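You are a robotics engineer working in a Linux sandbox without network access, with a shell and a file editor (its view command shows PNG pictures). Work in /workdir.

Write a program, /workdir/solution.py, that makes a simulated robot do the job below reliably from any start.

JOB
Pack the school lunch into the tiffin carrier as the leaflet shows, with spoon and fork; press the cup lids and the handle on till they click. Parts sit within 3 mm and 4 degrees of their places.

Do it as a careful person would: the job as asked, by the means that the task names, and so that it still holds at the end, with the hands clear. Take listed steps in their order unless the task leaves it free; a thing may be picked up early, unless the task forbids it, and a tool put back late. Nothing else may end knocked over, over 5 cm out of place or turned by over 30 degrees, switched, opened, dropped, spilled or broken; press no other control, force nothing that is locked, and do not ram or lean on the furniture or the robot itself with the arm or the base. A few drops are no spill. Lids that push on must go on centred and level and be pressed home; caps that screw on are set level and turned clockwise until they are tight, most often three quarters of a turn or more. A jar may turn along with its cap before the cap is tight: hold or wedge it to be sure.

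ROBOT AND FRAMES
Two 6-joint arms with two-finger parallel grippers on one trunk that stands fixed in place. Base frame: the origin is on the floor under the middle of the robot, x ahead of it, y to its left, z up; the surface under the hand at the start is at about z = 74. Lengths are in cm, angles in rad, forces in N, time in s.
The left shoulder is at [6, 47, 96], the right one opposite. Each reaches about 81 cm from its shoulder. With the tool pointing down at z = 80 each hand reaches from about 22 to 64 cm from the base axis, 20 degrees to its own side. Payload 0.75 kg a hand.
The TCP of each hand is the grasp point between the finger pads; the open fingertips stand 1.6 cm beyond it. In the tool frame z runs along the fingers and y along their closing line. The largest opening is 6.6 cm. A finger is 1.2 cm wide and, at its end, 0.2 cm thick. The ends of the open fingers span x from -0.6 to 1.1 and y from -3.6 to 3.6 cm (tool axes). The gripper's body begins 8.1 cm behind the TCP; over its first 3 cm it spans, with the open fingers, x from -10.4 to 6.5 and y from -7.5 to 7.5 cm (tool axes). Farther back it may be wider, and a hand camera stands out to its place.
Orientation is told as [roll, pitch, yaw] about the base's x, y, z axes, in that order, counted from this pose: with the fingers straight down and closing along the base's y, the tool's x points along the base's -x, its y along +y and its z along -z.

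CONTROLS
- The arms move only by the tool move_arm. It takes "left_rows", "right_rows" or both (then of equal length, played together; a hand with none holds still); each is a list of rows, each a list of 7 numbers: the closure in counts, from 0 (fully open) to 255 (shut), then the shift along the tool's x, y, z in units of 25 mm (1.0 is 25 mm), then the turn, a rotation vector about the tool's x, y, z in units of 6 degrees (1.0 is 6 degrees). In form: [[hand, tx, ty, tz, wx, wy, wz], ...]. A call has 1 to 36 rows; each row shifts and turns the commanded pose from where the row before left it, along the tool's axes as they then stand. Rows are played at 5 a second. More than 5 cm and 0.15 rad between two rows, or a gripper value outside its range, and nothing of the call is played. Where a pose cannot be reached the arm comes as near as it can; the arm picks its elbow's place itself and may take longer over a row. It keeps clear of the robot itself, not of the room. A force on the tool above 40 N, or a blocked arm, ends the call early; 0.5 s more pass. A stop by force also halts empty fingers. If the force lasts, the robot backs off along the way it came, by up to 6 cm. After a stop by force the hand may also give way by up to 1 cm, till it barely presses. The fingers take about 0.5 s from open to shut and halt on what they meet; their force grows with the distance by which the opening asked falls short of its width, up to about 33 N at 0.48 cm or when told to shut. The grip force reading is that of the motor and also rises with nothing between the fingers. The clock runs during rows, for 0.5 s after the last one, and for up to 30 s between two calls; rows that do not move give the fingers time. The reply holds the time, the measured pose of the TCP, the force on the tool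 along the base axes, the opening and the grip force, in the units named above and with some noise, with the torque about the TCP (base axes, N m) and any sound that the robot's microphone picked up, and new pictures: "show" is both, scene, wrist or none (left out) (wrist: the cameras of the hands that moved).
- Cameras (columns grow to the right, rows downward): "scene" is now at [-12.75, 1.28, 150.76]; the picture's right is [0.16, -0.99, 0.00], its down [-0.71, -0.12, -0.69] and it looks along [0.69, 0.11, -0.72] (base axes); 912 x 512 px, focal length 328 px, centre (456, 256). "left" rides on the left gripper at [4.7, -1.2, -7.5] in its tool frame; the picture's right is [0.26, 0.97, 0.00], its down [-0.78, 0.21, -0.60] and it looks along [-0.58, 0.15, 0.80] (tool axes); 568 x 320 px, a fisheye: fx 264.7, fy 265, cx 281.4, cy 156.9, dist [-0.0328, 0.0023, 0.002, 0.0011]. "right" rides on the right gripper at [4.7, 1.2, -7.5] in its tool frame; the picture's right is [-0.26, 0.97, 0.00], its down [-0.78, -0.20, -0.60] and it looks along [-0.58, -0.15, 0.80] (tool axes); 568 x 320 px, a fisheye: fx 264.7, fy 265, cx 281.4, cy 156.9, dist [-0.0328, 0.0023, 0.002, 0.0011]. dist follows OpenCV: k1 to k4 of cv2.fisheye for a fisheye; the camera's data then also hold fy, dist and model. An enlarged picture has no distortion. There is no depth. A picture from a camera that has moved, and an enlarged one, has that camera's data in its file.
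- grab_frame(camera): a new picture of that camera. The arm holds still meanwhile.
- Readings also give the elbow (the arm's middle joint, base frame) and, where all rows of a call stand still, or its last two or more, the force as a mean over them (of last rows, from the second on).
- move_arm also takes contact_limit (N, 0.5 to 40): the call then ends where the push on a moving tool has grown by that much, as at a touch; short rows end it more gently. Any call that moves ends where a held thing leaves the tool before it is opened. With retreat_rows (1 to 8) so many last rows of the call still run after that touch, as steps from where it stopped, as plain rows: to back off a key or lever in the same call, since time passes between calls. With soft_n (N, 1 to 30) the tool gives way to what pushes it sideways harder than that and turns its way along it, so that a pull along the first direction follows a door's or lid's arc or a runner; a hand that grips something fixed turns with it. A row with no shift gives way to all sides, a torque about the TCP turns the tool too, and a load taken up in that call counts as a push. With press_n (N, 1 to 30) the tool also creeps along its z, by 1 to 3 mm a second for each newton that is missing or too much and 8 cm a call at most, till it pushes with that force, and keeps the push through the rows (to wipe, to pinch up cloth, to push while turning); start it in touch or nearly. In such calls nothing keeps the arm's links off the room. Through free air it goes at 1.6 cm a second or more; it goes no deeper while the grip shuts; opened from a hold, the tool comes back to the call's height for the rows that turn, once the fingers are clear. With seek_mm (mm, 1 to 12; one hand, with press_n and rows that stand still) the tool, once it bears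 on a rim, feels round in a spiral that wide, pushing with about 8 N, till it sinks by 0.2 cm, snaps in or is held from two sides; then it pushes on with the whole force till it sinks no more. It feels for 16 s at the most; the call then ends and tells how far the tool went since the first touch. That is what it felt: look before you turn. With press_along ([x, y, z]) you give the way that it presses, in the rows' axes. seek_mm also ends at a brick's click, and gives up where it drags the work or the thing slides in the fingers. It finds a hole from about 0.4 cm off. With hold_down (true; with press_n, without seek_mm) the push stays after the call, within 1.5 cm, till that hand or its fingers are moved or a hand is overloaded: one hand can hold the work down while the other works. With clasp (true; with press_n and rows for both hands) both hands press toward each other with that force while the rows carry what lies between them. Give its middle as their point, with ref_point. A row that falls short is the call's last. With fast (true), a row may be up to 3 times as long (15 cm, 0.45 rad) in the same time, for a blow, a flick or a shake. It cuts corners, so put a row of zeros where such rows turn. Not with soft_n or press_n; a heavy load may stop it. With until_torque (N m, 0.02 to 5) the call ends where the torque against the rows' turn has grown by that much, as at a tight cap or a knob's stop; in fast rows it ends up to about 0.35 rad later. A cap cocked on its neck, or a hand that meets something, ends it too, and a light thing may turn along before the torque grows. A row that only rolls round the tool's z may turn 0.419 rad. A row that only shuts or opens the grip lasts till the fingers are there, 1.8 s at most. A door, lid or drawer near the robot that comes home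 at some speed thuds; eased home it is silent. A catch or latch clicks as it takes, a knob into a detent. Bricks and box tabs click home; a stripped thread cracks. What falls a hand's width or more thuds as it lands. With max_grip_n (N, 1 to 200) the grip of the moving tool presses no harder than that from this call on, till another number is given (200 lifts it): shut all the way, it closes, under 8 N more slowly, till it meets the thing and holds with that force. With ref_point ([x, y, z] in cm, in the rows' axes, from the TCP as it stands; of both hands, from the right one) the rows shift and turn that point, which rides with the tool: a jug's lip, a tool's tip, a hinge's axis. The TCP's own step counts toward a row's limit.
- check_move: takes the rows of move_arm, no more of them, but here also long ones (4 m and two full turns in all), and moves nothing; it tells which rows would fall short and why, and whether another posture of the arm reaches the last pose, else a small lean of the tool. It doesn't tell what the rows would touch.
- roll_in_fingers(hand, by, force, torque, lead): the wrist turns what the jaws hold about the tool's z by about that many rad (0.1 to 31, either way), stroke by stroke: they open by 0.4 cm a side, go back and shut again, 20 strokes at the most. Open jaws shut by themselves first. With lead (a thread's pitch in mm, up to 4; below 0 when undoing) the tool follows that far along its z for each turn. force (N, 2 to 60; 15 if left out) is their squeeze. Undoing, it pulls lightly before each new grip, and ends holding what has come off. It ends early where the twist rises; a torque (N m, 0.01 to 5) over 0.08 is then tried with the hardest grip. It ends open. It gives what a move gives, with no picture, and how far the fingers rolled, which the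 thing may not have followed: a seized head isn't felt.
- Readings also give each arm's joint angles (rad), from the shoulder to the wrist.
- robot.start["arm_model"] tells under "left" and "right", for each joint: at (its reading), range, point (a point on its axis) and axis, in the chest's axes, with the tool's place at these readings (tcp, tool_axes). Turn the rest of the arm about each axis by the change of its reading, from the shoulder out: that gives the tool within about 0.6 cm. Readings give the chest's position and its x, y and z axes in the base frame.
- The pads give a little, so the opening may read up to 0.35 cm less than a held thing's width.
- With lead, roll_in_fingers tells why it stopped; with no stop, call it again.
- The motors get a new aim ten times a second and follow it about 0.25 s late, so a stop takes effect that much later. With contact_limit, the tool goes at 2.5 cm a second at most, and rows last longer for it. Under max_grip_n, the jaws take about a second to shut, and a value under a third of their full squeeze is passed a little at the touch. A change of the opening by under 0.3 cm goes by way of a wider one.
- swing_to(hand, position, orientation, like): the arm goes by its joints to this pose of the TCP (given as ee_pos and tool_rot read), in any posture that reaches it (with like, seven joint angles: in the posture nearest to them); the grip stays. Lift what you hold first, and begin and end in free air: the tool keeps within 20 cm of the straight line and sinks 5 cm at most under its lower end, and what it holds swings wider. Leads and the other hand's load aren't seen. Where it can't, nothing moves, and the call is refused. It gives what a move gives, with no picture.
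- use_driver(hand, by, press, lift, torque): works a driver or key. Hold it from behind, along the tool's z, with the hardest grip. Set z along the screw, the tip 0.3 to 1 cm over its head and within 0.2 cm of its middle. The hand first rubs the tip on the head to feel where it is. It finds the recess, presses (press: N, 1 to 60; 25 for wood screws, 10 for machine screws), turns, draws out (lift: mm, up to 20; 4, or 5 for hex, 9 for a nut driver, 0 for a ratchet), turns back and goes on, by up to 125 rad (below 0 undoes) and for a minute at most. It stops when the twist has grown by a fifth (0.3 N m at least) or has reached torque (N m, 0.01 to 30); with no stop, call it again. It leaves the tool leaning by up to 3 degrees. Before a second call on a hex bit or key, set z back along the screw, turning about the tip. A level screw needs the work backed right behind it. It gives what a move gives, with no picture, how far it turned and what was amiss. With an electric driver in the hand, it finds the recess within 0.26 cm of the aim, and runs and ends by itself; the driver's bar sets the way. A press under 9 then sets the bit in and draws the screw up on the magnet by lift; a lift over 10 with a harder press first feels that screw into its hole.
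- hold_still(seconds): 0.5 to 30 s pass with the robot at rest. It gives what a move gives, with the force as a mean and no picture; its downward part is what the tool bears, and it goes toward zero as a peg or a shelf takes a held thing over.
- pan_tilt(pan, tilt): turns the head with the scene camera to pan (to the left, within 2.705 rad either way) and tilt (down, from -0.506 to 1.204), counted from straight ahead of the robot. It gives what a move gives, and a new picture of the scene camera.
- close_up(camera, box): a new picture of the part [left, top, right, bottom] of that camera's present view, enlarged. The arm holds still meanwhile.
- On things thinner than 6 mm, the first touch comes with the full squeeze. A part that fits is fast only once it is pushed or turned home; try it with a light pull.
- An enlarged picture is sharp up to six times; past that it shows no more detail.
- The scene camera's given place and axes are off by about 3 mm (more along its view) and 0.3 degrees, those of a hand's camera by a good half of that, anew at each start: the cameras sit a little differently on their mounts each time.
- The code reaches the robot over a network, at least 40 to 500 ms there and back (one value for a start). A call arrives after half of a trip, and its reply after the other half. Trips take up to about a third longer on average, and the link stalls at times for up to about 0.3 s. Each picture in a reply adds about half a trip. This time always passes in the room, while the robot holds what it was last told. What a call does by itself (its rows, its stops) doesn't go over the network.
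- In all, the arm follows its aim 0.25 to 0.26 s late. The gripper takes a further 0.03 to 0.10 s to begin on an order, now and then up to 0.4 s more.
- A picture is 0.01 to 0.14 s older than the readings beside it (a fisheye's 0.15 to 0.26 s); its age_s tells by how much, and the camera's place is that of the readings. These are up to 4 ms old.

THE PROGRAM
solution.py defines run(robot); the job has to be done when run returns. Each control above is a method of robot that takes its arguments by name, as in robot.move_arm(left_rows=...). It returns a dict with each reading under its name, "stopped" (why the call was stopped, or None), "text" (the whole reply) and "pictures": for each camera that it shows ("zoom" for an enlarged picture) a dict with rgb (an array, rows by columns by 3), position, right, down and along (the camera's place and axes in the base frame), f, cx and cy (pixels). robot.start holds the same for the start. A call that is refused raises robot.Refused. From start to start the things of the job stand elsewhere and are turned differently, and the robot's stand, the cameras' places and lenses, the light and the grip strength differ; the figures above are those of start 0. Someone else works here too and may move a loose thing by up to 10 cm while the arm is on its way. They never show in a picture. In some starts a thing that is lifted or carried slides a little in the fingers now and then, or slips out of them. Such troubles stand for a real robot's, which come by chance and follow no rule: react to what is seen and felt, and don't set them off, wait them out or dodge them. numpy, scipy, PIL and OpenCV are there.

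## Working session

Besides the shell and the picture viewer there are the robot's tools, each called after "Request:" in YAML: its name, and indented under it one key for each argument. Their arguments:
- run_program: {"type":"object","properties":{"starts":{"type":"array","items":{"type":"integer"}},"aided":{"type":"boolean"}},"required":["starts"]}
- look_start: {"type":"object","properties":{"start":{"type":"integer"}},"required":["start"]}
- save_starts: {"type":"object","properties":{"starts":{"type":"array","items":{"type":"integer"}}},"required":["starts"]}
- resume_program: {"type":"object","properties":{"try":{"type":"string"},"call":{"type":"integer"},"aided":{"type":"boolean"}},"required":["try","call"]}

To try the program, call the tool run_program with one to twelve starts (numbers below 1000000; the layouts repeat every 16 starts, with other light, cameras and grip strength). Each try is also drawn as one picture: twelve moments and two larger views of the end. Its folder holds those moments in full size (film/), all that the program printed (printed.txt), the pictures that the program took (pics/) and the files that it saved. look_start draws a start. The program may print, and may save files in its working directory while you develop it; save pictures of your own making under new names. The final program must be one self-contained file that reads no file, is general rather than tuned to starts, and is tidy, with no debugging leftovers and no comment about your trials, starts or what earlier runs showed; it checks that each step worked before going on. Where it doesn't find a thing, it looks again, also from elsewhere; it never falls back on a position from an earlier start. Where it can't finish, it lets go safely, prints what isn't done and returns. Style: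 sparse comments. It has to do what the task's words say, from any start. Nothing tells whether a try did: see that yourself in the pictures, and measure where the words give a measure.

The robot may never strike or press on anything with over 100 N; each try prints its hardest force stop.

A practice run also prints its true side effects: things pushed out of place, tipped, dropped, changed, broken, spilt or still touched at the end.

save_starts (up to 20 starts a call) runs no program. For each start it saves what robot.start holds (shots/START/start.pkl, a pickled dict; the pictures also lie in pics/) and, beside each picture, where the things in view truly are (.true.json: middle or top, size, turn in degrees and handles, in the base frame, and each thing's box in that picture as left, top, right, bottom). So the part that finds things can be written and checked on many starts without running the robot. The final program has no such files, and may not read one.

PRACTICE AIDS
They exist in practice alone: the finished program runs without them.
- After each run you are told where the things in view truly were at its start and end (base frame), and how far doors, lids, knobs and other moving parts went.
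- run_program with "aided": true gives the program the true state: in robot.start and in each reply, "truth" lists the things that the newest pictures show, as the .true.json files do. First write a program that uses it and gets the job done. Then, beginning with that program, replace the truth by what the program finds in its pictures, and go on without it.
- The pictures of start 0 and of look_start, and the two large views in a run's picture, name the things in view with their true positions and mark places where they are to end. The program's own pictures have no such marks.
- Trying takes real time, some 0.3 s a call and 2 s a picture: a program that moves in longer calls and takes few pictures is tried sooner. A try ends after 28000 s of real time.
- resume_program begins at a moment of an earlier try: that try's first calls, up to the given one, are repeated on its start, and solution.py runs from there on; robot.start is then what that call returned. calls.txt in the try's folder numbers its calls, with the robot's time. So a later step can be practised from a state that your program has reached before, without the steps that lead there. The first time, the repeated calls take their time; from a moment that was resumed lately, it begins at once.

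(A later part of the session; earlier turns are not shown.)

```bash
cd /workdir; wc -l src/*.py; cat src/a_geom.py src/c_arm.py
```

```text
   103 src/a_geom.py
   267 src/b_shapes.py
   276 src/c_arm.py
   281 src/d_vision.py
   193 src/e_find.py
   167 src/f_world.py
   300 src/g_plan.py
   536 src/h_job.py
  2123 total
"""Packs the tiffin carrier as its leaflet shows. Lengths are in cm, angles in rad; poses are 4 x 4 matrices."""
import copy
import functools
import itertools
import re
from typing import NamedTuple

import cv2
import numpy as np
from numpy.linalg import inv
from scipy.ndimage import binary_erosion
from scipy.optimize import least_squares
from scipy.spatial import ConvexHull, cKDTree
from scipy.spatial.transform import Rotation

TABLE = 74.0
DOWN = np.diag([-1.0, 1.0, -1.0, 1.0])
UP = np.array([0.0, 0.0, 1.0])


class Trouble(Exception):
    """A step that did not work and may be tried again."""


class Stopped(Trouble):
    """A move that the robot ended early."""


class Slipped(Trouble):
    """A load that has left the fingers."""


class GiveUp(Exception):
    """A step that cannot be done."""


def shift(x=0.0, y=0.0, z=0.0):
    T = np.eye(4)
    T[:3, 3] = x, y, z
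    return T


def turn(axis, angle):
    T = np.eye(4)
    i, j = (axis + 1) % 3, (axis + 2) % 3
    T[i, i] = T[j, j] = np.cos(angle)
    T[j, i] = np.sin(angle)
    T[i, j] = -T[j, i]
    return T


def twist(x):
    """The pose for a shift and a rotation vector."""
    T = shift(*x[:3])
    T[:3, :3] = cv2.Rodrigues(np.array(x[3:6], float))[0]
    return T


def untwist(T):
    return np.r_[T[:3, 3], Rotation.from_matrix(T[:3, :3]).as_rotvec()]


def apply(T, points):
    return np.asarray(points, float) @ T[:3, :3].T + T[:3, 3]


def flat(x, y, z=TABLE, yaw=0.0):
    return shift(x, y, z) @ turn(2, yaw)


def yaw_of(T):
    return np.arctan2(T[1, 0], T[0, 0])


def lean_of(T):
    return np.arccos(np.clip(T[2, 2], -1, 1))


def level(T):
    return flat(*T[:3, 3], yaw_of(T))


def wrap(angle, period=2 * np.pi):
    return (angle + period / 2) % period - period / 2


def unit(v):
    return v / (np.linalg.norm(v, axis=-1, keepdims=True) + 1e-12)


def apart(A, B):
    return np.linalg.norm(A[:2, 3] - B[:2, 3])


def first(items):
    return items[0]


def between(A, B, step=1.0, angle=0.08):
    """Poses on the straight way from A (left out) to B."""
    x = untwist(inv(A) @ B)
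    n = int(max(np.linalg.norm(x[:3]) / step, np.linalg.norm(x[3:]) / angle)) + 1
    return [A @ twist(x * i / n) for i in range(1, n)] + [B]


# ---------------------------------------------------------------- arms

DEAD_BAND = np.array([4.0, 12.5, 6.5, 1.5, 1.5, 5.0]) * 1e-3
GIVE = np.array([6.0, 2.05, 2.3, 10.0, 9.3, 10.0]) * 1e-5
STICK = np.array([1.3, 2.0, 3.0, 1.0, 1.0, 1.5]) * 1e-3


class Link:
    """The robot, with its newest readings, and whether something has clicked."""

    def __init__(self, robot):
        self.robot = robot
        self.now = robot.start
        self.clicked = False

    def call(self, name, **arguments):
        try:
            reply = getattr(self.robot, name)(**arguments)
        except self.robot.Refused as why:
            raise Trouble(f"{name} was refused: {why}")
        if "left_ee_pos" in reply:
            self.now = reply
        self.clicked |= bool(re.search("click|snap", str(reply.get("heard"))))
        return reply


class Arm:
    # The likely size of an arm's errors: joint zeros, base shift and tilt, camera shift and turn.
    spread = np.r_[0.04, 0.02, 0.02, 0.07, 0.07, 0.07, 1.2, 1.2, 0.6, 0.004, 0.004, 1e-5, [0.17] * 3, [0.003] * 3]
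    likely = 0

    def __init__(self, link, side):
        self.link, self.side = link, side
        self.sign = 1 if side == "right" else -1
        model = link.now["arm_model"][side]
        points = np.array(model["point"])
        self.shoulder = points[1] + link.now["chest position"]
        self.upper = np.linalg.norm(points[3] - points[1])
        self.fore = np.linalg.norm(points[5] - points[3])
        self.hand = np.linalg.norm(model["tcp"] - points[5])
        reach = points[3] - points[1]
        self.crook = np.arccos(reach[2] / self.upper) - model["at"][1]
        self.limits = np.delete(model["range"], 2, 0)
        self.mount = inv(self.read_pose()) @ camera_pose(link.now["pictures"][side])
        self.errors = np.zeros(len(self.spread))
        self.nudge = np.eye(4)
        self.gain = None
        self.aim = self.read_pose()
        self.aim_known = False
        self.slack = np.zeros(6)
        self.bias = np.array([0, -0.0025, 0.001, 0, 0, 0])
        self.band = DEAD_BAND.copy()
        self.goal = self.read_joints()
        self.closure = 0
        self.load = None
        self.grip = None
        self.hold = None
        self.way_out = []
        self.push = 0.0
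        self.push_point = (0, 0, TIP)

    def reading(self, name):
        return self.link.now[f"{self.side}_{name}"]

    @property
    def gap(self):
        return self.reading("finger_gap")

    def read_pose(self):
        T = shift(*self.reading("ee_pos"))
        T[:3, :3] = Rotation.from_euler("xyz", self.reading("tool_rot")).as_matrix()
        return T @ DOWN

    def read_joints(self):
        q = np.delete(self.reading("joint angles"), 2)
        fine = self.solve(self.read_pose())
        return fine if fine is not None and np.abs(fine - q).max() < 0.02 else q

    def chain(self, q):
        """Elbow, wrist and tool frames for these joint angles."""
        s = self.sign
        elbow = shift(*self.shoulder) @ turn(2, s * q[0]) @ turn(1, q[1] + self.crook) @ shift(z=self.upper)
        wrist = elbow @ turn(1, q[2] - self.crook) @ shift(z=self.fore) @ turn(2, s * q[3])
        return elbow, wrist, wrist @ turn(1, q[4]) @ turn(2, s * q[5]) @ shift(z=self.hand)

    def solve(self, T):
        w = T[:3, 3] - T[:3, 2] * self.hand - self.shoulder
        cos = (w @ w - self.upper ** 2 - self.fore ** 2) / (2 * self.upper * self.fore)
        if abs(cos) >= 1:
            return None
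        bend, waist = np.arccos(cos), np.arctan2(w[1], w[0])
        rise = np.arctan2(np.hypot(w[0], w[1]), w[2]) - np.arctan2(self.fore * np.sin(bend), self.upper + self.fore * cos)
        M = (turn(2, waist) @ turn(1, rise + bend)).T @ T
        return np.array([self.sign * waist, rise - self.crook, bend + self.crook, self.sign * np.arctan2(M[1, 2], M[0, 2]),
                         np.arccos(np.clip(M[2, 2], -1, 1)), self.sign * np.arctan2(M[2, 1], -M[2, 0])])

    def base(self, errors):
        return self.nudge @ shift(*self.shoulder) @ twist(errors[6:12]) @ shift(*-self.shoulder)

    def pose(self, q=None, errors=None):
        """Where the tool truly is."""
        q = self.read_joints() if q is None else q
        errors = self.errors if errors is None else errors
        return self.base(errors) @ self.chain(q + errors[:6])[2]

    def eye(self, errors=None):
        return self.mount @ twist((self.errors if errors is None else errors)[12:])

    def camera(self, q, errors):
        return self.pose(q, errors) @ self.eye(errors)

    def solid(self, gap=None, pieces=None):
        return hand_solid(self.sign, round(self.gap if gap is None else gap, 1), pieces)

    def body(self):
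        """The solids that make up the arm, and their poses."""
        q = self.read_joints()
        elbow, wrist, _ = (self.base(self.errors) @ T for T in self.chain(q + self.errors[:6]))
        return [(UPPER_ARM, elbow), (FOREARM, wrist), (self.solid(), self.pose(q))]

    def joints(self, T, bend=0.3):
        """Joint readings that put the tool truly at T; None if that is out of easy reach."""
        q = self.solve(inv(self.base(self.errors)) @ T)
        if q is None:
            return None
        q = q - self.errors[:6]
        inside = (q > self.limits[:, 0] + 0.08).all() and (q < self.limits[:, 1] - 0.08).all()
        return q if inside and q[2] - self.crook > bend and 0.2 < q[4] < 2.05 and abs(q[3]) < 1.9 else None

    def carrying(self, pose):
        """The tool's pose that has the load at this pose; at the end of the arm's reach the load leans a little."""
        pivot, axis = shift(*pose[:3, 3]), unit(np.cross(pose[:3, 3] - self.shoulder, UP))
        for lean in np.arange(0, 0.12, 0.01):
            T = pivot @ twist(np.r_[0, 0, 0, lean * axis]) @ inv(pivot) @ pose @ inv(self.grip)
            if self.joints(T) is not None:
                return T
        raise Trouble(f"the {self.load.kind} can't be brought to where it should go")

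    def levers(self, q, point=(0, 0, 0)):
        """How each joint moves and turns a point of the tool (6 x 6), and the arm's frames."""
        elbow, wrist, tool = frames = self.chain(q)
        pitch = wrist[:3, 1]
        axes = np.array([UP * self.sign, elbow[:3, 1], elbow[:3, 1], wrist[:3, 2] * self.sign, pitch, tool[:3, 2] * self.sign])
        arms = apply(tool, point) - [self.shoulder, self.shoulder, elbow[:3, 3], *[wrist[:3, 3]] * 3]
        return np.vstack([np.cross(axes, arms).T, axes.T]), frames

    def sag(self, q):
        """How far the joints give way under the arm's weight, its load and the push that it is to give."""
        moves, (elbow, wrist, _) = self.levers(q, (-0.7, 0, -10))
        upper, fore = np.hypot(*(elbow[:2, 3] - self.shoulder[:2])), np.hypot(*(wrist[:2, 3] - elbow[:2, 3]))
        torque = -9.8 * moves[2] + [0, 12.7 * upper * np.sign(q[1] + self.crook) + 4.8 * fore, 4.8 * fore, 0, 0, 0]
        if self.load:
            torque -= self.load.shape.weight * self.levers(q, self.grip[:3, 3])[0][2]
        if self.push:
            torque += self.push * self.levers(q, self.push_point)[0][2]
        return GIVE * torque

    def send(self, poses, rest=1, **options):
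        aims = [self.aim]
        for T in poses:
            aims += between(aims[-1], T, 4.8, 0.145)
        aims += aims[-1:] * rest
        for i in range(0, len(aims) - 1, 36):
            part = aims[i:i + 37]
            steps = [untwist(inv(A) @ B) / np.repeat([2.5, np.radians(6)], 3) for A, B in zip(part, part[1:])]
            reply = self.link.call("move_arm", **{f"{self.side}_rows": [[self.closure, *map(float, x)] for x in steps]}, **options)
            self.aim = part[-1]
            if reply["stopped"]:
                self.forget_aim()
                slipped = re.search("slip|left the|leaves", reply["stopped"])
                raise (Slipped if slipped else Stopped)(f"the {self.side} arm was stopped: {reply['stopped']}")

    def forget_aim(self):
        self.goal = self.read_joints()
        self.slack[:] = 0
        self.aim = self.chain(self.goal - self.sag(self.goal))[2]
        self.aim_known = False

    def command(self, q):
        """The pose to ask for so that the joints come to rest at q, in spite of sag and friction."""
        self.slack = np.clip(self.slack + (q - self.goal) / 0.001, -1, 1)
        self.goal = q
        return self.chain(q - self.sag(q) + self.bias + self.slack * self.band)[2]

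    def learn(self, driven):
        """Updates sag and friction from where the joints that were driven through free air came to rest."""
        short = np.clip(self.goal - self.read_joints(), -0.008, 0.008) * driven * (np.abs(self.slack) > 0.9)
        self.bias += short * [0.1, 0.4, 0.3, 0.03, 0.05, 0.03]
        self.band = np.clip(self.band + short * self.slack * [0.15, 0.15, 0.15, 0.03, 0.03, 0.05], DEAD_BAND / 2, DEAD_BAND * 2)

    def follow(self, path, speed=3.0, free=True):
        """Plays a path of joint angles, at about `speed` cm a row, with an easy start and end."""
        self.goal = self.read_joints()
        path = np.array([self.goal, *path])
        tools = [self.chain(q)[2] for q in path]
        steps = np.array([untwist(inv(A) @ B) for A, B in zip(tools, tools[1:])])
        cost = np.max([np.linalg.norm(steps[:, :3], axis=1) / speed,
                       np.linalg.norm(steps[:, 3:], axis=1) / np.minimum(0.11, 0.05 * speed),
                       np.abs(np.diff(path, axis=0)).max(1) / 0.15], axis=0)
        along = np.r_[0, np.cumsum(cost + 1e-6)]
        n = int(along[-1] + (1.5 if along[-1] > 1 else 0)) + 1
        pace = np.minimum(np.minimum(np.arange(n), np.arange(n)[::-1]) * 0.45 + 0.4, 1)
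        marks = np.cumsum(pace) / pace.sum() * along[-1]
        knots = np.column_stack([np.interp(marks, along, column) for column in path.T])
        self.send([self.command(q) for q in knots], rest=2)
        if free:
            if np.linalg.norm(self.miss(self.pose(path[-1]))[:3]) > 1.4:
                raise Trouble(f"the {self.side} arm is held up by something")
            self.learn(np.abs(path[-1] - path[0]) > 0.004)

    def line(self, T, start=None):
        start = self.pose() if start is None else start
        path = [self.joints(P, 0.15) for P in between(start, T)]
        if any(q is None for q in path) or np.abs(np.diff([self.joints(start, 0.1), *path], axis=0)).max() > 0.6:
            raise Trouble("a straight move is out of reach")
        return path

    def move(self, T, speed=1.5, free=True):
        self.follow(self.line(T), speed, free)

    def miss(self, T, point=(0, 0, 0)):
        now = self.pose()
        return np.r_[apply(T, point) - apply(now, point), untwist(T @ inv(now))[3:]]

    def settle(self, T, point=(0, 0, 0), close=0.09, height=0.15, lean=0.02, yaw=0.02, tries=6):
        """Corrects by the readings till the tool's `point` is where T has it; joints that stick are moved only at need."""
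        room = np.array([close, close, height, lean, lean, yaw])
        for attempt in range(tries + 1):
            miss = self.miss(T, point) / room
            if max(np.hypot(*miss[:2]), *np.abs(miss[2:])) < 1:
                return True
            if attempt == tries:
                return False
            q = self.read_joints()
            moves = self.levers(q + self.errors[:6], point)[0] / room[:, None]
            choices = []
            for used in itertools.product((False, True), repeat=6):
                part = moves * used
                step = np.linalg.solve(part.T @ part + np.eye(6), part.T @ miss)
                cost = np.sum((miss - part @ step) ** 2) + np.sum((part * STICK) ** 2)
                choices.append((cost + (0 if any(used) else 1e9), used, step))
            _, used, step = min(choices, key=lambda choice: choice[0])
            self.slack, self.goal = np.where(used, np.sign(step), self.slack / 2), q + step
            self.send([self.command(self.goal)])
            self.learn(used)

    def anchor(self):
        """In free air: gives the arm a known aim again."""
        if not self.aim_known:
            self.swing(self.goal)

    def swing(self, q):
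        self.goal = q
        self.slack[:] = 0
        self.aim = self.chain(q - self.sag(q))[2]
        rpy = Rotation.from_matrix((self.aim @ DOWN)[:3, :3]).as_euler("xyz")
        self.link.call("swing_to", hand=self.side, position=self.aim[:3, 3].tolist(), orientation=rpy.tolist(),
                       like=np.insert(q, 2, 0).tolist())
        self.aim_known = True

    def open(self, gap=FULL_GAP):
        self.closure = int(np.clip(round(255 * (1 - gap / FULL_GAP)), 0, 255))
        self.send([], rest=2)

    def shut(self, force):
        self.closure = 255
        self.send([], rest=4, max_grip_n=force)


def camera_pose(picture):
    u, _, v = np.linalg.svd(np.column_stack([picture[k] for k in ("right", "down", "along")]))
    T = shift(*picture["position"])
    T[:3, :3] = u @ v
    return T
```

```bash
cd /workdir; cat src/g_plan.py
```

```text
# ---------------------------------------------------------------- planning

NO = -np.inf
CRUISE = 6.5
AROUND = tuple(range(0, 360, 10))
LEVERS = np.array([55, 55, 42, 14, 21, 12])
RANDOM = np.random.default_rng(0)


class Grip(NamedTuple):
    """How a kind of thing is pinched: where, how deep, from which sides, and with what force and play of the fingers."""
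    z: float
    depth: float
    widths: tuple
    leans: tuple
    force: float = 200
    loose: float = 0.8
    angles: tuple = AROUND
    out: float = 0.0
    roll: float = 0.0
    cost: float = 0.0


RIM = [Grip(4.6, 1.0, (0.3, 0.3), (0, 15, 30, 45), out=out) for out in (5.78, -5.78)]
CUP = [Grip(2.65, 0.55, (4.4, 4.4), (0, 8, 13, 17, 21, 25, 40), 12, 0.35)]
STEEP = 0, 15, 30, 45, 55, 65, 75
GRIPS = {"noodle tin": RIM, "plain tin": RIM, "divided tin": RIM, "stew cup": CUP, "sauce cup": CUP,
         "egg": [Grip(1.75, 0.45, (5.1, 4.1), (0, 6, 10, 14, 18, 25, 35, 41, 45, 50), 7, 0.4, (0, 90, 180, 270)),
                 Grip(1.6, 0.45, (5.1, 4.1), (0, 15, 25, 30, 35, 40, 45, 55), 7, 0.4, cost=0.9)],
         "cup lid": [Grip(0.95, 0.4, (5.0, 5.0), (0, 8, 14, 20, 30, 40), 12, 0.4)],
         "closed cup": [Grip(3.4, 0.4, (5.0, 5.0), (0, 8, 14, 20, 30), 12, 0.4)],
         "fritter": [Grip(1.6, 0.25, (3.35, 3.35), (0, 8, 15, 22, 30, 40, 50), 7, 0.35),
                     *(Grip(z, 0.2, (3.15, 3.15), (8, 15, 22), 6, 0.35, cost=3 * z - 4.5) for z in (2.0, 2.2))],
         "frame": [Grip(16.5, 1.0, (0.3, 1.8), (0, 15, 30, 45, 60), angles=(90, 270), out=out) for out in (POST, -POST)],
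         "lid": [Grip(2.2, 0.45, (2.6, 2.6), (0, 15, 30, 40, 50))],
         "handle": [Grip(4.0, 0.8, (1.6, 1.6), (0, 15, 30, 40), angles=(0, 180), roll=roll, cost=2 * abs(roll))
                    for roll in (0, 0.2, -0.2, 0.4, -0.4, 0.6, -0.6)],
         "spoon": [Grip(10.9, 0.7, (0.5, 2.8), STEEP, angles=(0, 180), cost=0.5),
                   Grip(11.6, 0.8, (0.5, 2.8), STEEP, loose=0.6, angles=(90, 270))],
         "fork": [Grip(10.9, 0.7, (0.25, 2.2), STEEP, angles=(0, 180), cost=0.5),
                  Grip(11.9, 0.7, (0.25, 2.2), STEEP, loose=0.6, angles=(90, 270))]}


class Hold:
    """One way to pinch a thing: the tool's pose in the thing's frame, and the gap of the fingers on it and before it."""
    back = 3.2

    def __init__(self, grip, lean, angle, play):
        lean, angle = np.radians([lean, angle])
        self.grip = grip
        self.tool = (turn(2, angle) @ shift(0, grip.out, grip.z) @ turn(0, grip.roll) @ turn(1, lean) @ DOWN
                     @ shift(-0.3, 0, grip.depth - TIP))
        self.width = np.hypot(grip.widths[0] * np.sin(angle), grip.widths[1] * np.cos(angle))
        self.wide = min(FULL_GAP, self.width + play)

    def as_found(self, grip, slack=0.3):
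        """The hold itself, or a copy that is put right if the thing sits otherwise in the fingers."""
        change = untwist(grip @ self.tool)
        if np.linalg.norm(change[:3]) < slack and np.linalg.norm(change[3:]) < 0.05:
            return self
        hold = copy.copy(self)
        hold.tool = inv(grip)
        return hold

    def approach(self, pose):
        """The tool's poses on the way to a thing: aloft, just before it, and on it."""
        near = pose @ self.tool @ shift(z=-self.back)
        return [shift(z=max(0, TABLE + CRUISE + TIP - near[2, 3])) @ near, near, pose @ self.tool]


class Space:
    """What an arm has to keep clear of."""

    def __init__(self, world, arm, ignore=(), more=(), give=0.0):
        self.arm, self.give, self.wall, self.snags = arm, give, world.wall, world.snags
        world.loads()
        dots = [thing.dots() for thing in world.things if thing is not arm.load and thing not in ignore]
        for other in world.arms:
            if other is not arm:
                dots += [apply(pose, LIMB_DOTS if solid in (UPPER_ARM, FOREARM) else solid.corners) for solid, pose in other.body()]
        self.dots = np.vstack([world.clutter, *dots, *more]).astype(np.float32)
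        self.tall = self.dots[self.dots[:, 2] > TABLE + 8]

    def room(self, q, gap):
        """How far the arm keeps from everything, less an allowance that grows behind the fingertips."""
        arm, solid = self.arm, self.arm.solid(gap)
        _, wrist, T = (arm.base(arm.errors) @ frame for frame in arm.chain(q + arm.errors[:6]))
        corners = apply(T, solid.corners)
        rooms = [3.0, (np.minimum(corners[:, 2] - TABLE, self.wall - corners[:, 1]) - 0.02 * (TIP - solid.corners[:, 2])).min(),
                 np.maximum(corners[:, 0] - 19, corners[:, 2] - 100).min()]
        local = apply(inv(T), self.dots)
        local = local[(np.abs(local - [-2.4, 0, -10]) < [12, 11, 14.6]).all(1)]
        if len(local):
            rooms.append((solid.distance(local) - 0.02 * np.maximum(TIP - local[:, 2], 0)).min())
        if len(self.tall) and wrist[2, 3] < 114:
            rooms.append(FOREARM.distance(apply(inv(wrist), self.tall)).min())
        return min(rooms) + self.give

    def room_for(self, shape, pose):
        """How far a thing at this pose keeps from everything."""
        local = apply(inv(pose), self.dots)
        local = local[(np.abs(local - UP * shape.height / 2) < [shape.radius + 3, shape.radius + 3, shape.height / 2 + 3]).all(1)]
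        return min(shape.hull.distance(local).min(initial=3.0), self.wall - apply(pose, shape.corners)[:, 1].max())

    def ease(self, stops):
        """A mark for a string of tool poses and gaps: 0 at best, NO if one is out of reach or touches."""
        joints = [self.arm.joints(T, 0.3 - self.give * bool(self.arm.load)) for T, _ in stops]
        if any(q is None for q in joints) or np.abs(np.diff(joints, axis=0)).max() > 1.0:
            return NO
        room = 1.0
        for q, (_, gap) in zip(joints, stops):
            room = min(room, self.room(q, gap))
            if room < 0.03:
                return NO
        strain = max(0.6 * max(0, 0.6 + self.arm.crook - q[2]) + max(0, 0.55 - q[4]) + 0.05 * abs(q[3]) + 0.02 * abs(q[5])
                     for q in joints)
        snags = sum(np.linalg.norm(untwist(inv(snag) @ stops[0][0]) / np.repeat([2.5, 0.45], 3)) < 1 for snag in self.snags)
        return 0.136 - 0.15 / (room + 0.1) - strain - 0.5 * snags

    def upright(self, q):
        """Joint angles with the same wrist, at which a load that may spill stands upright."""
        arm = self.arm
        if not arm.load or arm.load.kind in ("spoon", "fork", "handle", "fritter"):
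            return q
        wrist = arm.pose(q) @ shift(z=-arm.hand)
        up = (wrist @ arm.grip)[:3, 2]
        excess = max(0, np.arccos(np.clip(up[2], -1, 1)) - max(0.12, lean_of(arm.load.pose)))
        wrist[:3, :3] = cv2.Rodrigues(unit(np.cross(up, UP)) * excess)[0] @ wrist[:3, :3]
        return arm.joints(wrist @ shift(z=arm.hand), 0.2)

    def route(self, goal, gap, margin):
        """A free path of joint angles to the goal, and the room at each of its points; None if none is found."""
        arm, start = self.arm, self.arm.read_joints()

        def measure(q):
            T = arm.pose(q)
            room, low = self.room(q, gap), apply(T, (0, 0, TIP))[2]
            if arm.load:
                room, low = min(room, self.room_for(arm.load.shape, T @ arm.grip)), apply(T @ arm.grip, arm.load.shape.corners)[:, 2].min()
            return T[:3, 3], room, low

        ends = [measure(start), measure(goal)]

        def walk(a, b):
            """As much of the direct way as is free."""
            way = []
            for share in np.linspace(0, 1, int(np.abs((b - a) * LEVERS).max() / 1.3) + 2)[1:]:
                q = b if share == 1 else self.upright(a + (b - a) * share)
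                if q is None or np.abs(q - (way[-1][0] if way else a)).max() > 0.3:
                    return way, False
                place, room, low = measure(q)
                near = [(far, *end[1:]) for end in ends for far in [np.linalg.norm(place - end[0])] if far < 12]
                if (room < min([margin] + [tight - 0.25 * abs(tight) - 0.03 + 0.05 * margin * far for far, tight, _ in near])
                        or low < min([TABLE + CRUISE] + [end[2] for end in near]) - 0.6):
                    return way, False
                way.append((q, room))
            return way, True

        trees = [[[start]], [[goal]]]
        corners = [start, goal] if walk(start, goal)[1] else None
        for tries in range(400):
            if corners:
                break
            scatter = min(1, 0.3 + tries / 60) * np.array([0.25, 0.35, 0.35, 0.5, 0.35, 0.6])
            aim = self.upright(start + (goal - start) * RANDOM.random() + scatter * (RANDOM.normal(size=6) - [0, 0.6, 0, 0, 0, 0]))
            branches = []
            for tree in trees if tries % 2 else trees[::-1]:
                if aim is None or arm.joints(arm.pose(aim)) is None:
                    break
                branch = min(tree, key=lambda branch: np.linalg.norm((branch[-1] - aim) * LEVERS))
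                way, whole = walk(branch[-1], aim)
                if not way:
                    break
                aim = way[-1][0] if whole else way[len(way) * 2 // 3][0]
                tree.append(branch + [aim])
                branches.append(tree[-1])
            else:
                if whole:
                    out, back = branches if tries % 2 else branches[::-1]
                    corners = out + back[-2::-1]
        if not corners:
            return None
        path, at = [], 0
        while at < len(corners) - 1:
            for to in range(len(corners) - 1, at, -1):
                way, whole = walk(corners[at], corners[to])
                if whole:
                    break
            path += way + [(corners[to], 1.0)] * (not whole)
            at = to
        return [q for q, _ in path], np.array([room for _, room in path])


class Entry(NamedTuple):
    """How a part gets to its place: from how high and from which sides, how deep it is guided, how far it may fall,
    and by what share it follows the part beneath where that is off the frame's axis."""
    rise: float
    sides: tuple = ()
    guide: float = 0.0
    drops: tuple = (0,)
    follows: float = 0.55
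    clicks: bool = False


class Place:
    """Where a kind of thing is to stand: on the table, or in the frame and on the part in the place `base`."""

    def __init__(self, kind, offset, frame=None, base=None, entry=Entry(CRUISE)):
        self.kind, self.offset, self.frame, self.base, self.entry = kind, offset, frame, base, entry
        self.yaws = np.linspace(0, 2 * np.pi, SHAPES[kind].turns or len(AROUND), endpoint=False)
        self.thing = None
        self.filled = self.checked = self.near = False
        self.tries = 0

    @property
    def pose(self):
        if not self.frame:
            return self.offset
        base, drift = self.base, np.eye(4)
        if base and base.filled:
            off = inv(self.frame.pose @ base.offset) @ base.thing.pose
            drift = flat(*self.entry.follows * np.array([*off[:2, 3], 0, base.thing.shape.askew(yaw_of(off))]))
        return self.frame.pose @ drift @ self.offset

    def close_by(self, thing):
        """The place as a thing enters it that is nearly there already; None for a thing that is farther off."""
        aside, height, lean, askew = self.error(thing)
        if aside > 0.8 or abs(height) > self.entry.guide + 0.6 or max(lean, abs(askew)) > 0.3:
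            return None
        place = copy.copy(self)
        place.yaws, place.near = [yaw_of(inv(self.pose) @ thing.pose) - askew], True
        rise, drops = (0.35, (0, 0.2)) if self.entry.drops[0] else (self.entry.guide + 0.7, self.entry.drops)
        place.entry = self.entry._replace(rise=rise, sides=(), drops=drops)
        return place

    def error(self, thing):
        """How far the thing's middle is aside and above its place, and how far it leans and is turned."""
        T, shape = inv(self.pose) @ thing.pose, thing.shape
        middle = apply(T, UP * shape.height / 2) - UP * shape.height / 2
        return np.hypot(*middle[:2]), middle[2], lean_of(T), shape.askew(yaw_of(T))

    def holds(self, thing):
        """Whether the thing sits well enough; the more tries it has taken, the less is asked beyond what the job does."""
        aside, height, lean, askew = self.error(thing)
        if self.entry.guide:
            return height + lean * min(thing.shape.radius, 5.8) < 0.35 + 0.1 * self.entry.guide and abs(askew) < 0.045 + 0.1 * (self.entry.guide > 1)
        leeway = 0.29 if self.entry.drops[0] else 0.18 + 0.02 * self.tries + 0.06 * self.checked
        return aside < leeway and max(lean, abs(askew)) < 0.055 + 0.01 * self.checked

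    def way(self, yaw, side, drop):
        """The thing's poses on the way in."""
        over = self.pose @ shift(z=self.entry.rise)
        poses = [over @ shift(*side)] * bool(side) + [over, self.pose @ shift(z=drop)]
        return [pose @ turn(2, yaw) for pose in poses]

    def sides(self, space):
        """The offsets from which the thing can come in, each high enough to pass over what stands there."""
        def free(side):
            poses = (self.pose @ shift(*np.multiply(side, share) + UP * self.entry.rise) for share in (1, 0.8, 0.6, 0.4))
            return all(space.room_for(SHAPES[self.kind], pose) > room for pose, room in zip(poses, (0.7, 0.5, 0.2, 0.1)))
        raised = [[(*side, z) for z in (0.4, 3, 8)] for side in self.entry.sides]
        return [next(filter(free, heights), heights[1]) for heights in raised] or [()]

    def best(self, space, hold):
        """The best mark, and the yaw, side and drop that give it."""
        best, loose = (NO, None), hold.width + hold.grip.loose
        for drop, yaw, side in itertools.product(self.entry.drops, self.yaws, self.sides(space)):
            if self.entry.drops[0] - drop > best[0]:
                way = yaw, side, drop
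                tools = [pose @ hold.tool for pose in self.way(*way)]
                stops = [(tools[-1], loose), (tools[-1] @ shift(z=-hold.back), loose),
                         ((tools[-1] + tools[-2]) / 2, hold.width), *((T, hold.width) for T in tools[-2::-1])]
                best = max(best, (space.ease(stops) + self.entry.drops[0] - drop, way), key=first)
        return best


def choose_hold(space, thing, place=None, pose=None, lift=CRUISE, marks=None):
    """The best mark, and the hold that gives it, for taking a thing from `pose` to a place."""
    pose, marks = thing.pose if pose is None else pose, {} if marks is None else marks
    options = [(0.007 * lean + grip.cost + 0.5 * (play < 1), sign * lean, play, grip) for grip in GRIPS[thing.kind]
               for lean in grip.leans for sign in ((1, -1) if lean else (1,)) for play in (1.8, 0.55)]
    best = NO, None
    for cost, lean, play, grip in sorted(options):
        if -cost <= best[0]:
            break
        picks = []
        for angle in grip.angles:
            hold = Hold(grip, lean, angle, play)
            stops = [(T, hold.wide) for T in hold.approach(pose)[::-1]] + [(shift(z=lift) @ pose @ hold.tool, hold.width)]
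            picks.append((space.ease(stops), angle, hold))
        for mark, angle, hold in sorted(picks, key=first, reverse=True):
            if mark - cost <= best[0]:
                break
            key = place and (grip, lean, angle % (360 // len(place.yaws)))
            if key not in marks:
                marks[key] = place.best(space, hold)[0] if place else 0
            best = max(best, (mark - cost + marks[key], hold), key=first)
    return best
```

```bash
cd /workdir; sed -n 1,290p src/h_job.py
```

```text
# ---------------------------------------------------------------- handling

PARKED = {"left": (30, 46, 112), "right": (30, -35, 105)}
# Poses from which a hand's camera sees the table: place, yaw, and lean about the base's y and x.
LOOKOUTS = {"left": [(27, 45, 100, -0.5, -0.6, -0.1), (54, 32, 99, 1.8, 0.6, -0.4), (54, 29, 102, 1.7, -0.6, -0.3),
                     (47, 19, 100, 1.2, 0.6, 0.3), (44, 26, 99, -1.6, -0.4, -0.4), (45, 43, 100, -2.0, 0.6, -0.5),
                     (44, 15, 100, -2.0, 0.5, 0.4), (27, 9, 100, -0.3, -0.5, 0.4)],
            "right": [(32, -9, 99, 0.1, -0.5, 0.2), (48, -14, 103, -0.3, 0.6, 0.5), (36, -14, 100, 1.4, 0.0, 0.5),
                      (30, 2, 102, 2.3, -0.6, 0.1), (31, -13, 100, 1.8, 0.6, -0.4), (28, -20, 100, 2.5, -0.4, -0.3)]}
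# Offsets at which a part that lands on a rim feels for its opening.
FEELERS = (0, 0), (0, 0), (0.15, 0), (-0.15, 0), (0, 0.18), (0, -0.18), (0.17, 0.17), (-0.17, -0.17), (0.17, -0.17), (-0.17, 0.17)
GRIP_SPREAD = np.array([0.15, 0.1, 0.15, 0.012, 0.02, 0.012])
PUSHES = 8, 14, 20, 26, 32
# The farthest from the left shoulder that the frame can be packed.
HANDY = 58.5


class Hands:
    """Taking things and putting them down."""

    def __init__(self, robot):
        self.link = Link(robot)
        self.arms = self.left, self.right = Arm(self.link, "left"), Arm(self.link, "right")
        self.world = World(self.link, self.arms)

    def travel(self, arm, T, gap=None):
        """Takes the hand through free air to a pose; empty fingers go to the gap where they have room for that."""
        goal, space = arm.joints(T), Space(self.world, arm)
        if goal is None:
            raise Trouble(f"the {arm.side} arm can't reach where it should go")
        if gap is not None and min(space.room(goal, width) for width in np.linspace(arm.gap, gap, 4)[:3]) < 0:
            self.park(arm)
            arm.open(gap)
            gap = None
        route = next(filter(None, (space.route(goal, arm.gap, margin) for margin in (1.4, 0.6, 0.2))), None)
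        if not route:
            raise Trouble(f"there is no free way for the {arm.side} arm")
        arm.way_out = []
        arm.follow(route[0], np.clip(1.5 * route[1], 0.8, 3.5))
        arm.nudge = np.eye(4)
        if gap is not None:
            arm.open(gap)

    def park(self, arm):
        T = flat(*PARKED[arm.side]) @ DOWN
        if np.linalg.norm(arm.pose()[:3, 3] - T[:3, 3]) > 6:
            self.travel(arm, T)

    def lookouts(self, arm):
        """Takes the hand to each of its lookouts that is free."""
        if arm is self.left and self.world.open_tin() and self.overlook(arm, self.world.open_tin()):
            yield
        for x, y, z, yaw, pitch, roll in LOOKOUTS[arm.side]:
            T = flat(x, y, z, yaw) @ turn(1, pitch) @ turn(0, roll) @ DOWN
            if arm.joints(T) is not None and Space(self.world, arm).room(arm.joints(T), arm.gap) > 2:
                self.travel(arm, T)
                yield

    def pointing(self, arm, thing, back, gap, leans):
        """The handiest pose in which the fingers point down at a thing from this far back; None if there is none."""
        space, top = Space(self.world, arm, [thing]), level(thing.pose) @ shift(z=thing.shape.height)
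        tools = [top @ turn(2, np.radians(yaw)) @ turn(1, lean) @ DOWN @ shift(-0.27, 0, -TIP - back) for yaw in AROUND for lean in leans]
        marks = [space.ease([(T, gap), (T @ shift(z=-2), gap)]) - 4 * T[2, 2] + 0.1 * T[:3, 0] @ arm.pose()[:3, 0] for T in tools]
        return tools[np.argmax(marks)] if max(marks) > NO else None

    def overlook(self, arm, thing):
        """Takes the open hand to where its camera has a clear view of a thing, if it can."""
        T = self.pointing(arm, thing, 5.5, FULL_GAP, (0, 0.25, -0.25, 0.5, -0.5))
        if T is not None:
            self.travel(arm, T, FULL_GAP)
        return T is not None

    def take(self, arm, thing, hold, lift=CRUISE):
        world = self.world
        world.snags.append(thing.pose @ hold.tool)
        self.travel(arm, hold.approach(thing.pose)[0], hold.wide)
        if world.refresh(arm, [world.hand(arm), world.scene()]) or thing.lost:
            raise Trouble("something has been moved")
        aloft, near, _ = hold.approach(thing.pose)
        arm.way_out, arm.hold = [aloft], hold
        if np.linalg.norm(untwist(inv(arm.pose()) @ near)[:3]) > 0.5:
            arm.move(near)
        views, group = world.close_views(arm, thing), world.standing(thing)
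        world.fit(arm, views, [group], 0.2)
        if group.shows() and not still_there(views, group, world.things):
            group.undo()
            thing.lost = True
            raise Trouble(f"the {thing.kind} is not where it was")
        _, near, on = hold.approach(thing.pose)
        arm.way_out.append(near)
        arm.settle(near, close=0.15, height=0.4, lean=0.03, yaw=0.03)
        arm.move(on, 1.0, False)
        if arm.miss(on)[2] < -0.6:
            raise Trouble(f"the fingers met something at the {thing.kind}")
        arm.settle(on, close=0.12, height=0.12, lean=0.025, yaw=0.025, tries=3)
        arm.shut(hold.grip.force)
        if not -0.55 < arm.gap - hold.width < 0.35:
            raise Trouble(f"the {thing.kind} is not between the fingers")
        arm.load, arm.grip, thing.packed = thing, inv(arm.pose()) @ thing.pose, False
        arm.grip[1, 3] = inv(hold.tool)[1, 3]
        arm.way_out = [shift(z=lift) @ on]
        arm.move(arm.way_out[0])
        self.sight(arm)
        world.snags.pop()

    def sight(self, arm, about=(), reach=0.5):
        """Measures how the load sits in the fingers, and where the things about it are."""
        world, load = self.world, arm.load
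        world.loads()
        views = world.close_views(arm, load)
        doubtful = []
        for doubt, reach in ((1, reach), (4, 0.7), (8, 1.4)):
            held = Loose([load], GRIP_SPREAD * (doubt if load in doubtful else 1), arm.pose())
            groups = [world.standing(thing, 0.12 * (doubt if thing in doubtful else 1)) for thing in about]
            if load.kind in CUTLERY:
                held = Loose([load], np.r_[[held.spread[0]] * 3, [held.spread[4]] * 2, 0.002], load.pose @ shift(z=arm.hold.grip.z))
            world.fit(arm, views, [held, *groups], reach)
            doubtful = [group.things[0] for group in (held, *groups)
                        if group.support < 0.5 and group.shows() or np.abs(group.errors / group.spread).max() > 2.5]
            if not doubtful:
                return
        for group in groups:
            if group.support < 0.35 and group.shows():
                group.undo()
                group.things[0].lost = True
                raise Trouble(f"the {group.things[0].kind} is not where it was")
        if held.support < 0.25:
            raise Slipped(f"the {load.kind} is not in the fingers")

    def bring(self, arm, pose, point=(0, 0, 0), **limits):
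        """Takes the load straight to a pose, with care for where its `point` is."""
        T = arm.carrying(pose)
        if np.abs(arm.miss(T)[:3]).max() > 0.3:
            arm.move(T, 1.0)
        arm.settle(T, apply(arm.grip, point), **limits)

    def way_in(self, arm, place):
        arm.hold = arm.hold.as_found(arm.grip, 0.08 if place.entry.drops[0] else 0.3)
        return next(filter(None, (place.best(Space(self.world, arm, give=give), arm.hold)[1] for give in (0, 0.15))), None)

    def keep_clear(self, arm, pose):
        """Makes sure that the hand still has room with its load at this pose, if that has slid."""
        planned, arm.hold = arm.hold, arm.hold.as_found(arm.grip)
        if arm.hold is not planned and Space(self.world, arm, give=0.2).room(arm.joints(arm.carrying(pose)), arm.gap) < 0:
            raise Trouble(f"the {arm.load.kind} has slid in the fingers")

    def footing(self, place):
        """The things by which a place is found."""
        things = place.frame, place.frame and self.world.open_tin(), place.base and place.base.thing
        return [thing for thing in dict.fromkeys(things) if thing and thing is not place.thing]

    def put(self, arm, place, way):
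        world, thing, entry = self.world, arm.load, place.entry
        about = self.footing(place)
        if not place.near:
            self.travel(arm, arm.carrying(place.way(*way)[0]))
            if not about and world.refresh(arm, [world.hand(arm), world.scene()]):
                raise Trouble("something has been moved")
            self.sight(arm, about)
            self.keep_clear(arm, place.way(*way)[-1])
            for pose in place.way(*way)[:-1]:
                self.bring(arm, pose, close=0.12, height=0.25)
        arm.way_out = [arm.carrying(place.way(*way)[-2])]
        for aside in FEELERS:
            if self.lower(arm, place, way, about, aside):
                break
        else:
            raise Trouble(f"the {thing.kind} does not go into its place")
        if entry.clicks:
            arm.shut(200)
            self.push(arm, thing, arm.grip[:3, 3])
        world.loads()
        thing.packed, arm.load = bool(about), None
        thing.pose = level(place.way(*way)[-1]) @ shift(z=-way[2])
        arm.way_out = [arm.pose(arm.goal) @ shift(z=-arm.hold.back)]
        arm.open(arm.gap + arm.hold.grip.loose + 0.2)
        arm.move(arm.way_out.pop(), 1.0)

    def lower(self, arm, place, way, about, aside):
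        """Lowers the load into its place; lifts it again and tells so if it lands on a rim."""
        entry = place.entry

        def pose(z):
            return shift(*place.pose[:3, :3] @ (*aside, z)) @ place.way(*way[:2], 0)[-1]

        def descend(z, speed):
            T = arm.carrying(pose(z))
            arm.move(T, speed, False)
            return z - arm.miss(T, arm.grip[:3, 3])[2]

        hover = min(entry.rise, max(entry.guide + 0.35, way[2] + 0.7))
        if about:
            self.bring(arm, pose(hover), close=0.15, height=0.25)
            self.sight(arm, about, 0.25)
            self.keep_clear(arm, pose(way[2]))
        if entry.guide:
            self.bring(arm, pose(hover), close=0.07, yaw=0.012 if entry.guide > 1 else 0.025)
        if entry.guide > 1:
            reached = descend(entry.guide - 0.9, 0.4)
            self.sight(arm, about, 0.4)
            _, height, lean, _ = place.error(arm.load)
            if max(reached, height) > entry.guide - 0.45 or lean > 0.06:
                arm.move(shift(z=1.4) @ arm.pose(arm.goal))
                return False
        if about and not entry.guide:
            self.bring(arm, pose(way[2] + 0.05), close=0.08, height=0.12, yaw=0.025, tries=6 if way[2] > 0.5 else 3)
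        elif descend(way[2] - 0.25 * (not way[2]), 0.5) > max(0.35, entry.guide - 0.35) and entry.guide:
            arm.move(arm.carrying(pose(hover)))
            return False
        return True

    def push(self, arm, thing, point):
        """Pushes down, harder and harder, till the thing clicks home."""
        for arm.push, arm.push_point in itertools.product(PUSHES, [point]):
            if self.link.clicked:
                break
            arm.send([arm.command(arm.goal)])
        arm.push = 0
        arm.send([arm.command(arm.goal)])
        thing.clicked = self.link.clicked

    def press(self, arm, thing):
        """Presses a thing home with the fingertips."""
        T = self.pointing(arm, thing, 0, 0, (0, -0.2, 0.2))
        if T is None:
            raise Trouble(f"the {thing.kind} can't be reached to press it")
        self.travel(arm, shift(z=3) @ T, 0)
        arm.way_out = [shift(z=3) @ T]
        arm.move(shift(z=0.5) @ T)
        arm.settle(shift(z=0.5) @ T, (0.27, 0, TIP))
        self.link.clicked = False
        arm.move(shift(z=-0.3) @ T, 0.4, False)
        self.push(arm, thing, (0.27, 0, TIP))
        arm.move(arm.way_out.pop())

    def free_places(self, thing, turned=True):
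        """Free places on the table, the handiest first."""
        world, shape, chosen = self.world, thing.shape, []
        others = [other for other in world.things if other is not thing]
        taken = cKDTree(np.vstack([world.clutter] + [other.dots() for other in others])[:, :2])
        spots = np.stack(np.meshgrid(np.arange(30, 62.0), np.arange(-8, 58.0), TABLE + 0.4), -1).reshape(-1, 3)
        for other in others:
            spots = spots[other.shape.hull.distance(apply(inv(other.pose), spots)) > 0]
        reach, moved, to_frame = (np.linalg.norm((spots - point)[:, :2], axis=1)
                                  for point in (self.left.shoulder, thing.pose[:3, 3], world.frame().pose[:3, 3]))
        costs = 0.25 * np.maximum(reach - 48, 0) + 0.05 * moved
        costs += 99 * (reach > HANDY - 2) if thing.kind == "frame" else 0.5 * np.maximum(16 - to_frame, 0)
        footprint, options = np.unique((shape.dots * [2, 2, 0]).round(), axis=0) / 2, []
        for yaw in np.arange(0, 2 * np.pi / shape.turns, np.pi / 4) if shape.turns and turned else [yaw_of(thing.pose)]:
            dots = (spots[:, None] + apply(turn(2, yaw), footprint))[..., :2]
            room = np.min([taken.query(dots, distance_upper_bound=4)[0], dots[..., 0] - 26, world.wall - dots[..., 1]], axis=(0, 2))
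            options += [(cost - min(free, 4), yaw, *spot[:2]) for cost, free, spot in zip(costs, room, spots) if free > 1.2 and cost < 9]
        for _, yaw, x, y in sorted(options):
            if all(np.hypot(x - other[1], y - other[2]) > 4 or yaw != other[0] for other in chosen):
                chosen.append((yaw, x, y))
        return [Place(thing.kind, flat(x, y, yaw=yaw)) for yaw, x, y in chosen[:30]]

    def set_down(self, arm):
        for place in self.free_places(arm.load):
            way = self.way_in(arm, place)
            if way:
                return self.put(arm, place, way)
        raise GiveUp(f"there is no room to set the {arm.load.kind} down")

    def takers(self, thing, stack=(), give=0.0, least=NO):
        """The spaces of the arms that can get at a thing."""
        spaces = (Space(self.world, arm, [thing], stack, give) for arm in self.arms)
        return [space for space in spaces if choose_hold(space, thing)[0] > least]

    def relay(self, thing, place=None, direct=NO, stack=()):
        """Sets a thing down where the left hand can take it to its place past the stack, and tells whether it did so:
        not if there is no way with a better mark than the direct one. A thing with no place isn't turned."""
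        best, marks, later = (direct,), {}, Space(self.world, self.left, [thing], stack)
        takers = self.takers(thing) or self.takers(thing, give=0.3)
        for tried, stop in enumerate(self.free_places(thing, bool(place)) if takers else []):
            stop.yaws = stop.yaws if place else [0]
            onward = choose_hold(later, thing, place, stop.pose, marks=marks)[0] if place else -0.2 * tried
            for space in takers if onward > best[0] else []:
                mark, hold = choose_hold(space, thing, stop)
                best = max(best, (mark + onward, space.arm, hold, stop), key=first)
            if tried >= (9 if thing.shape.turns else 2) and best[0] > NO:
                break
        if best[0] == direct:
            return False
        _, arm, hold, stop = best
        if arm is self.right:
            self.park(self.left)
        self.take(arm, thing, hold)
```

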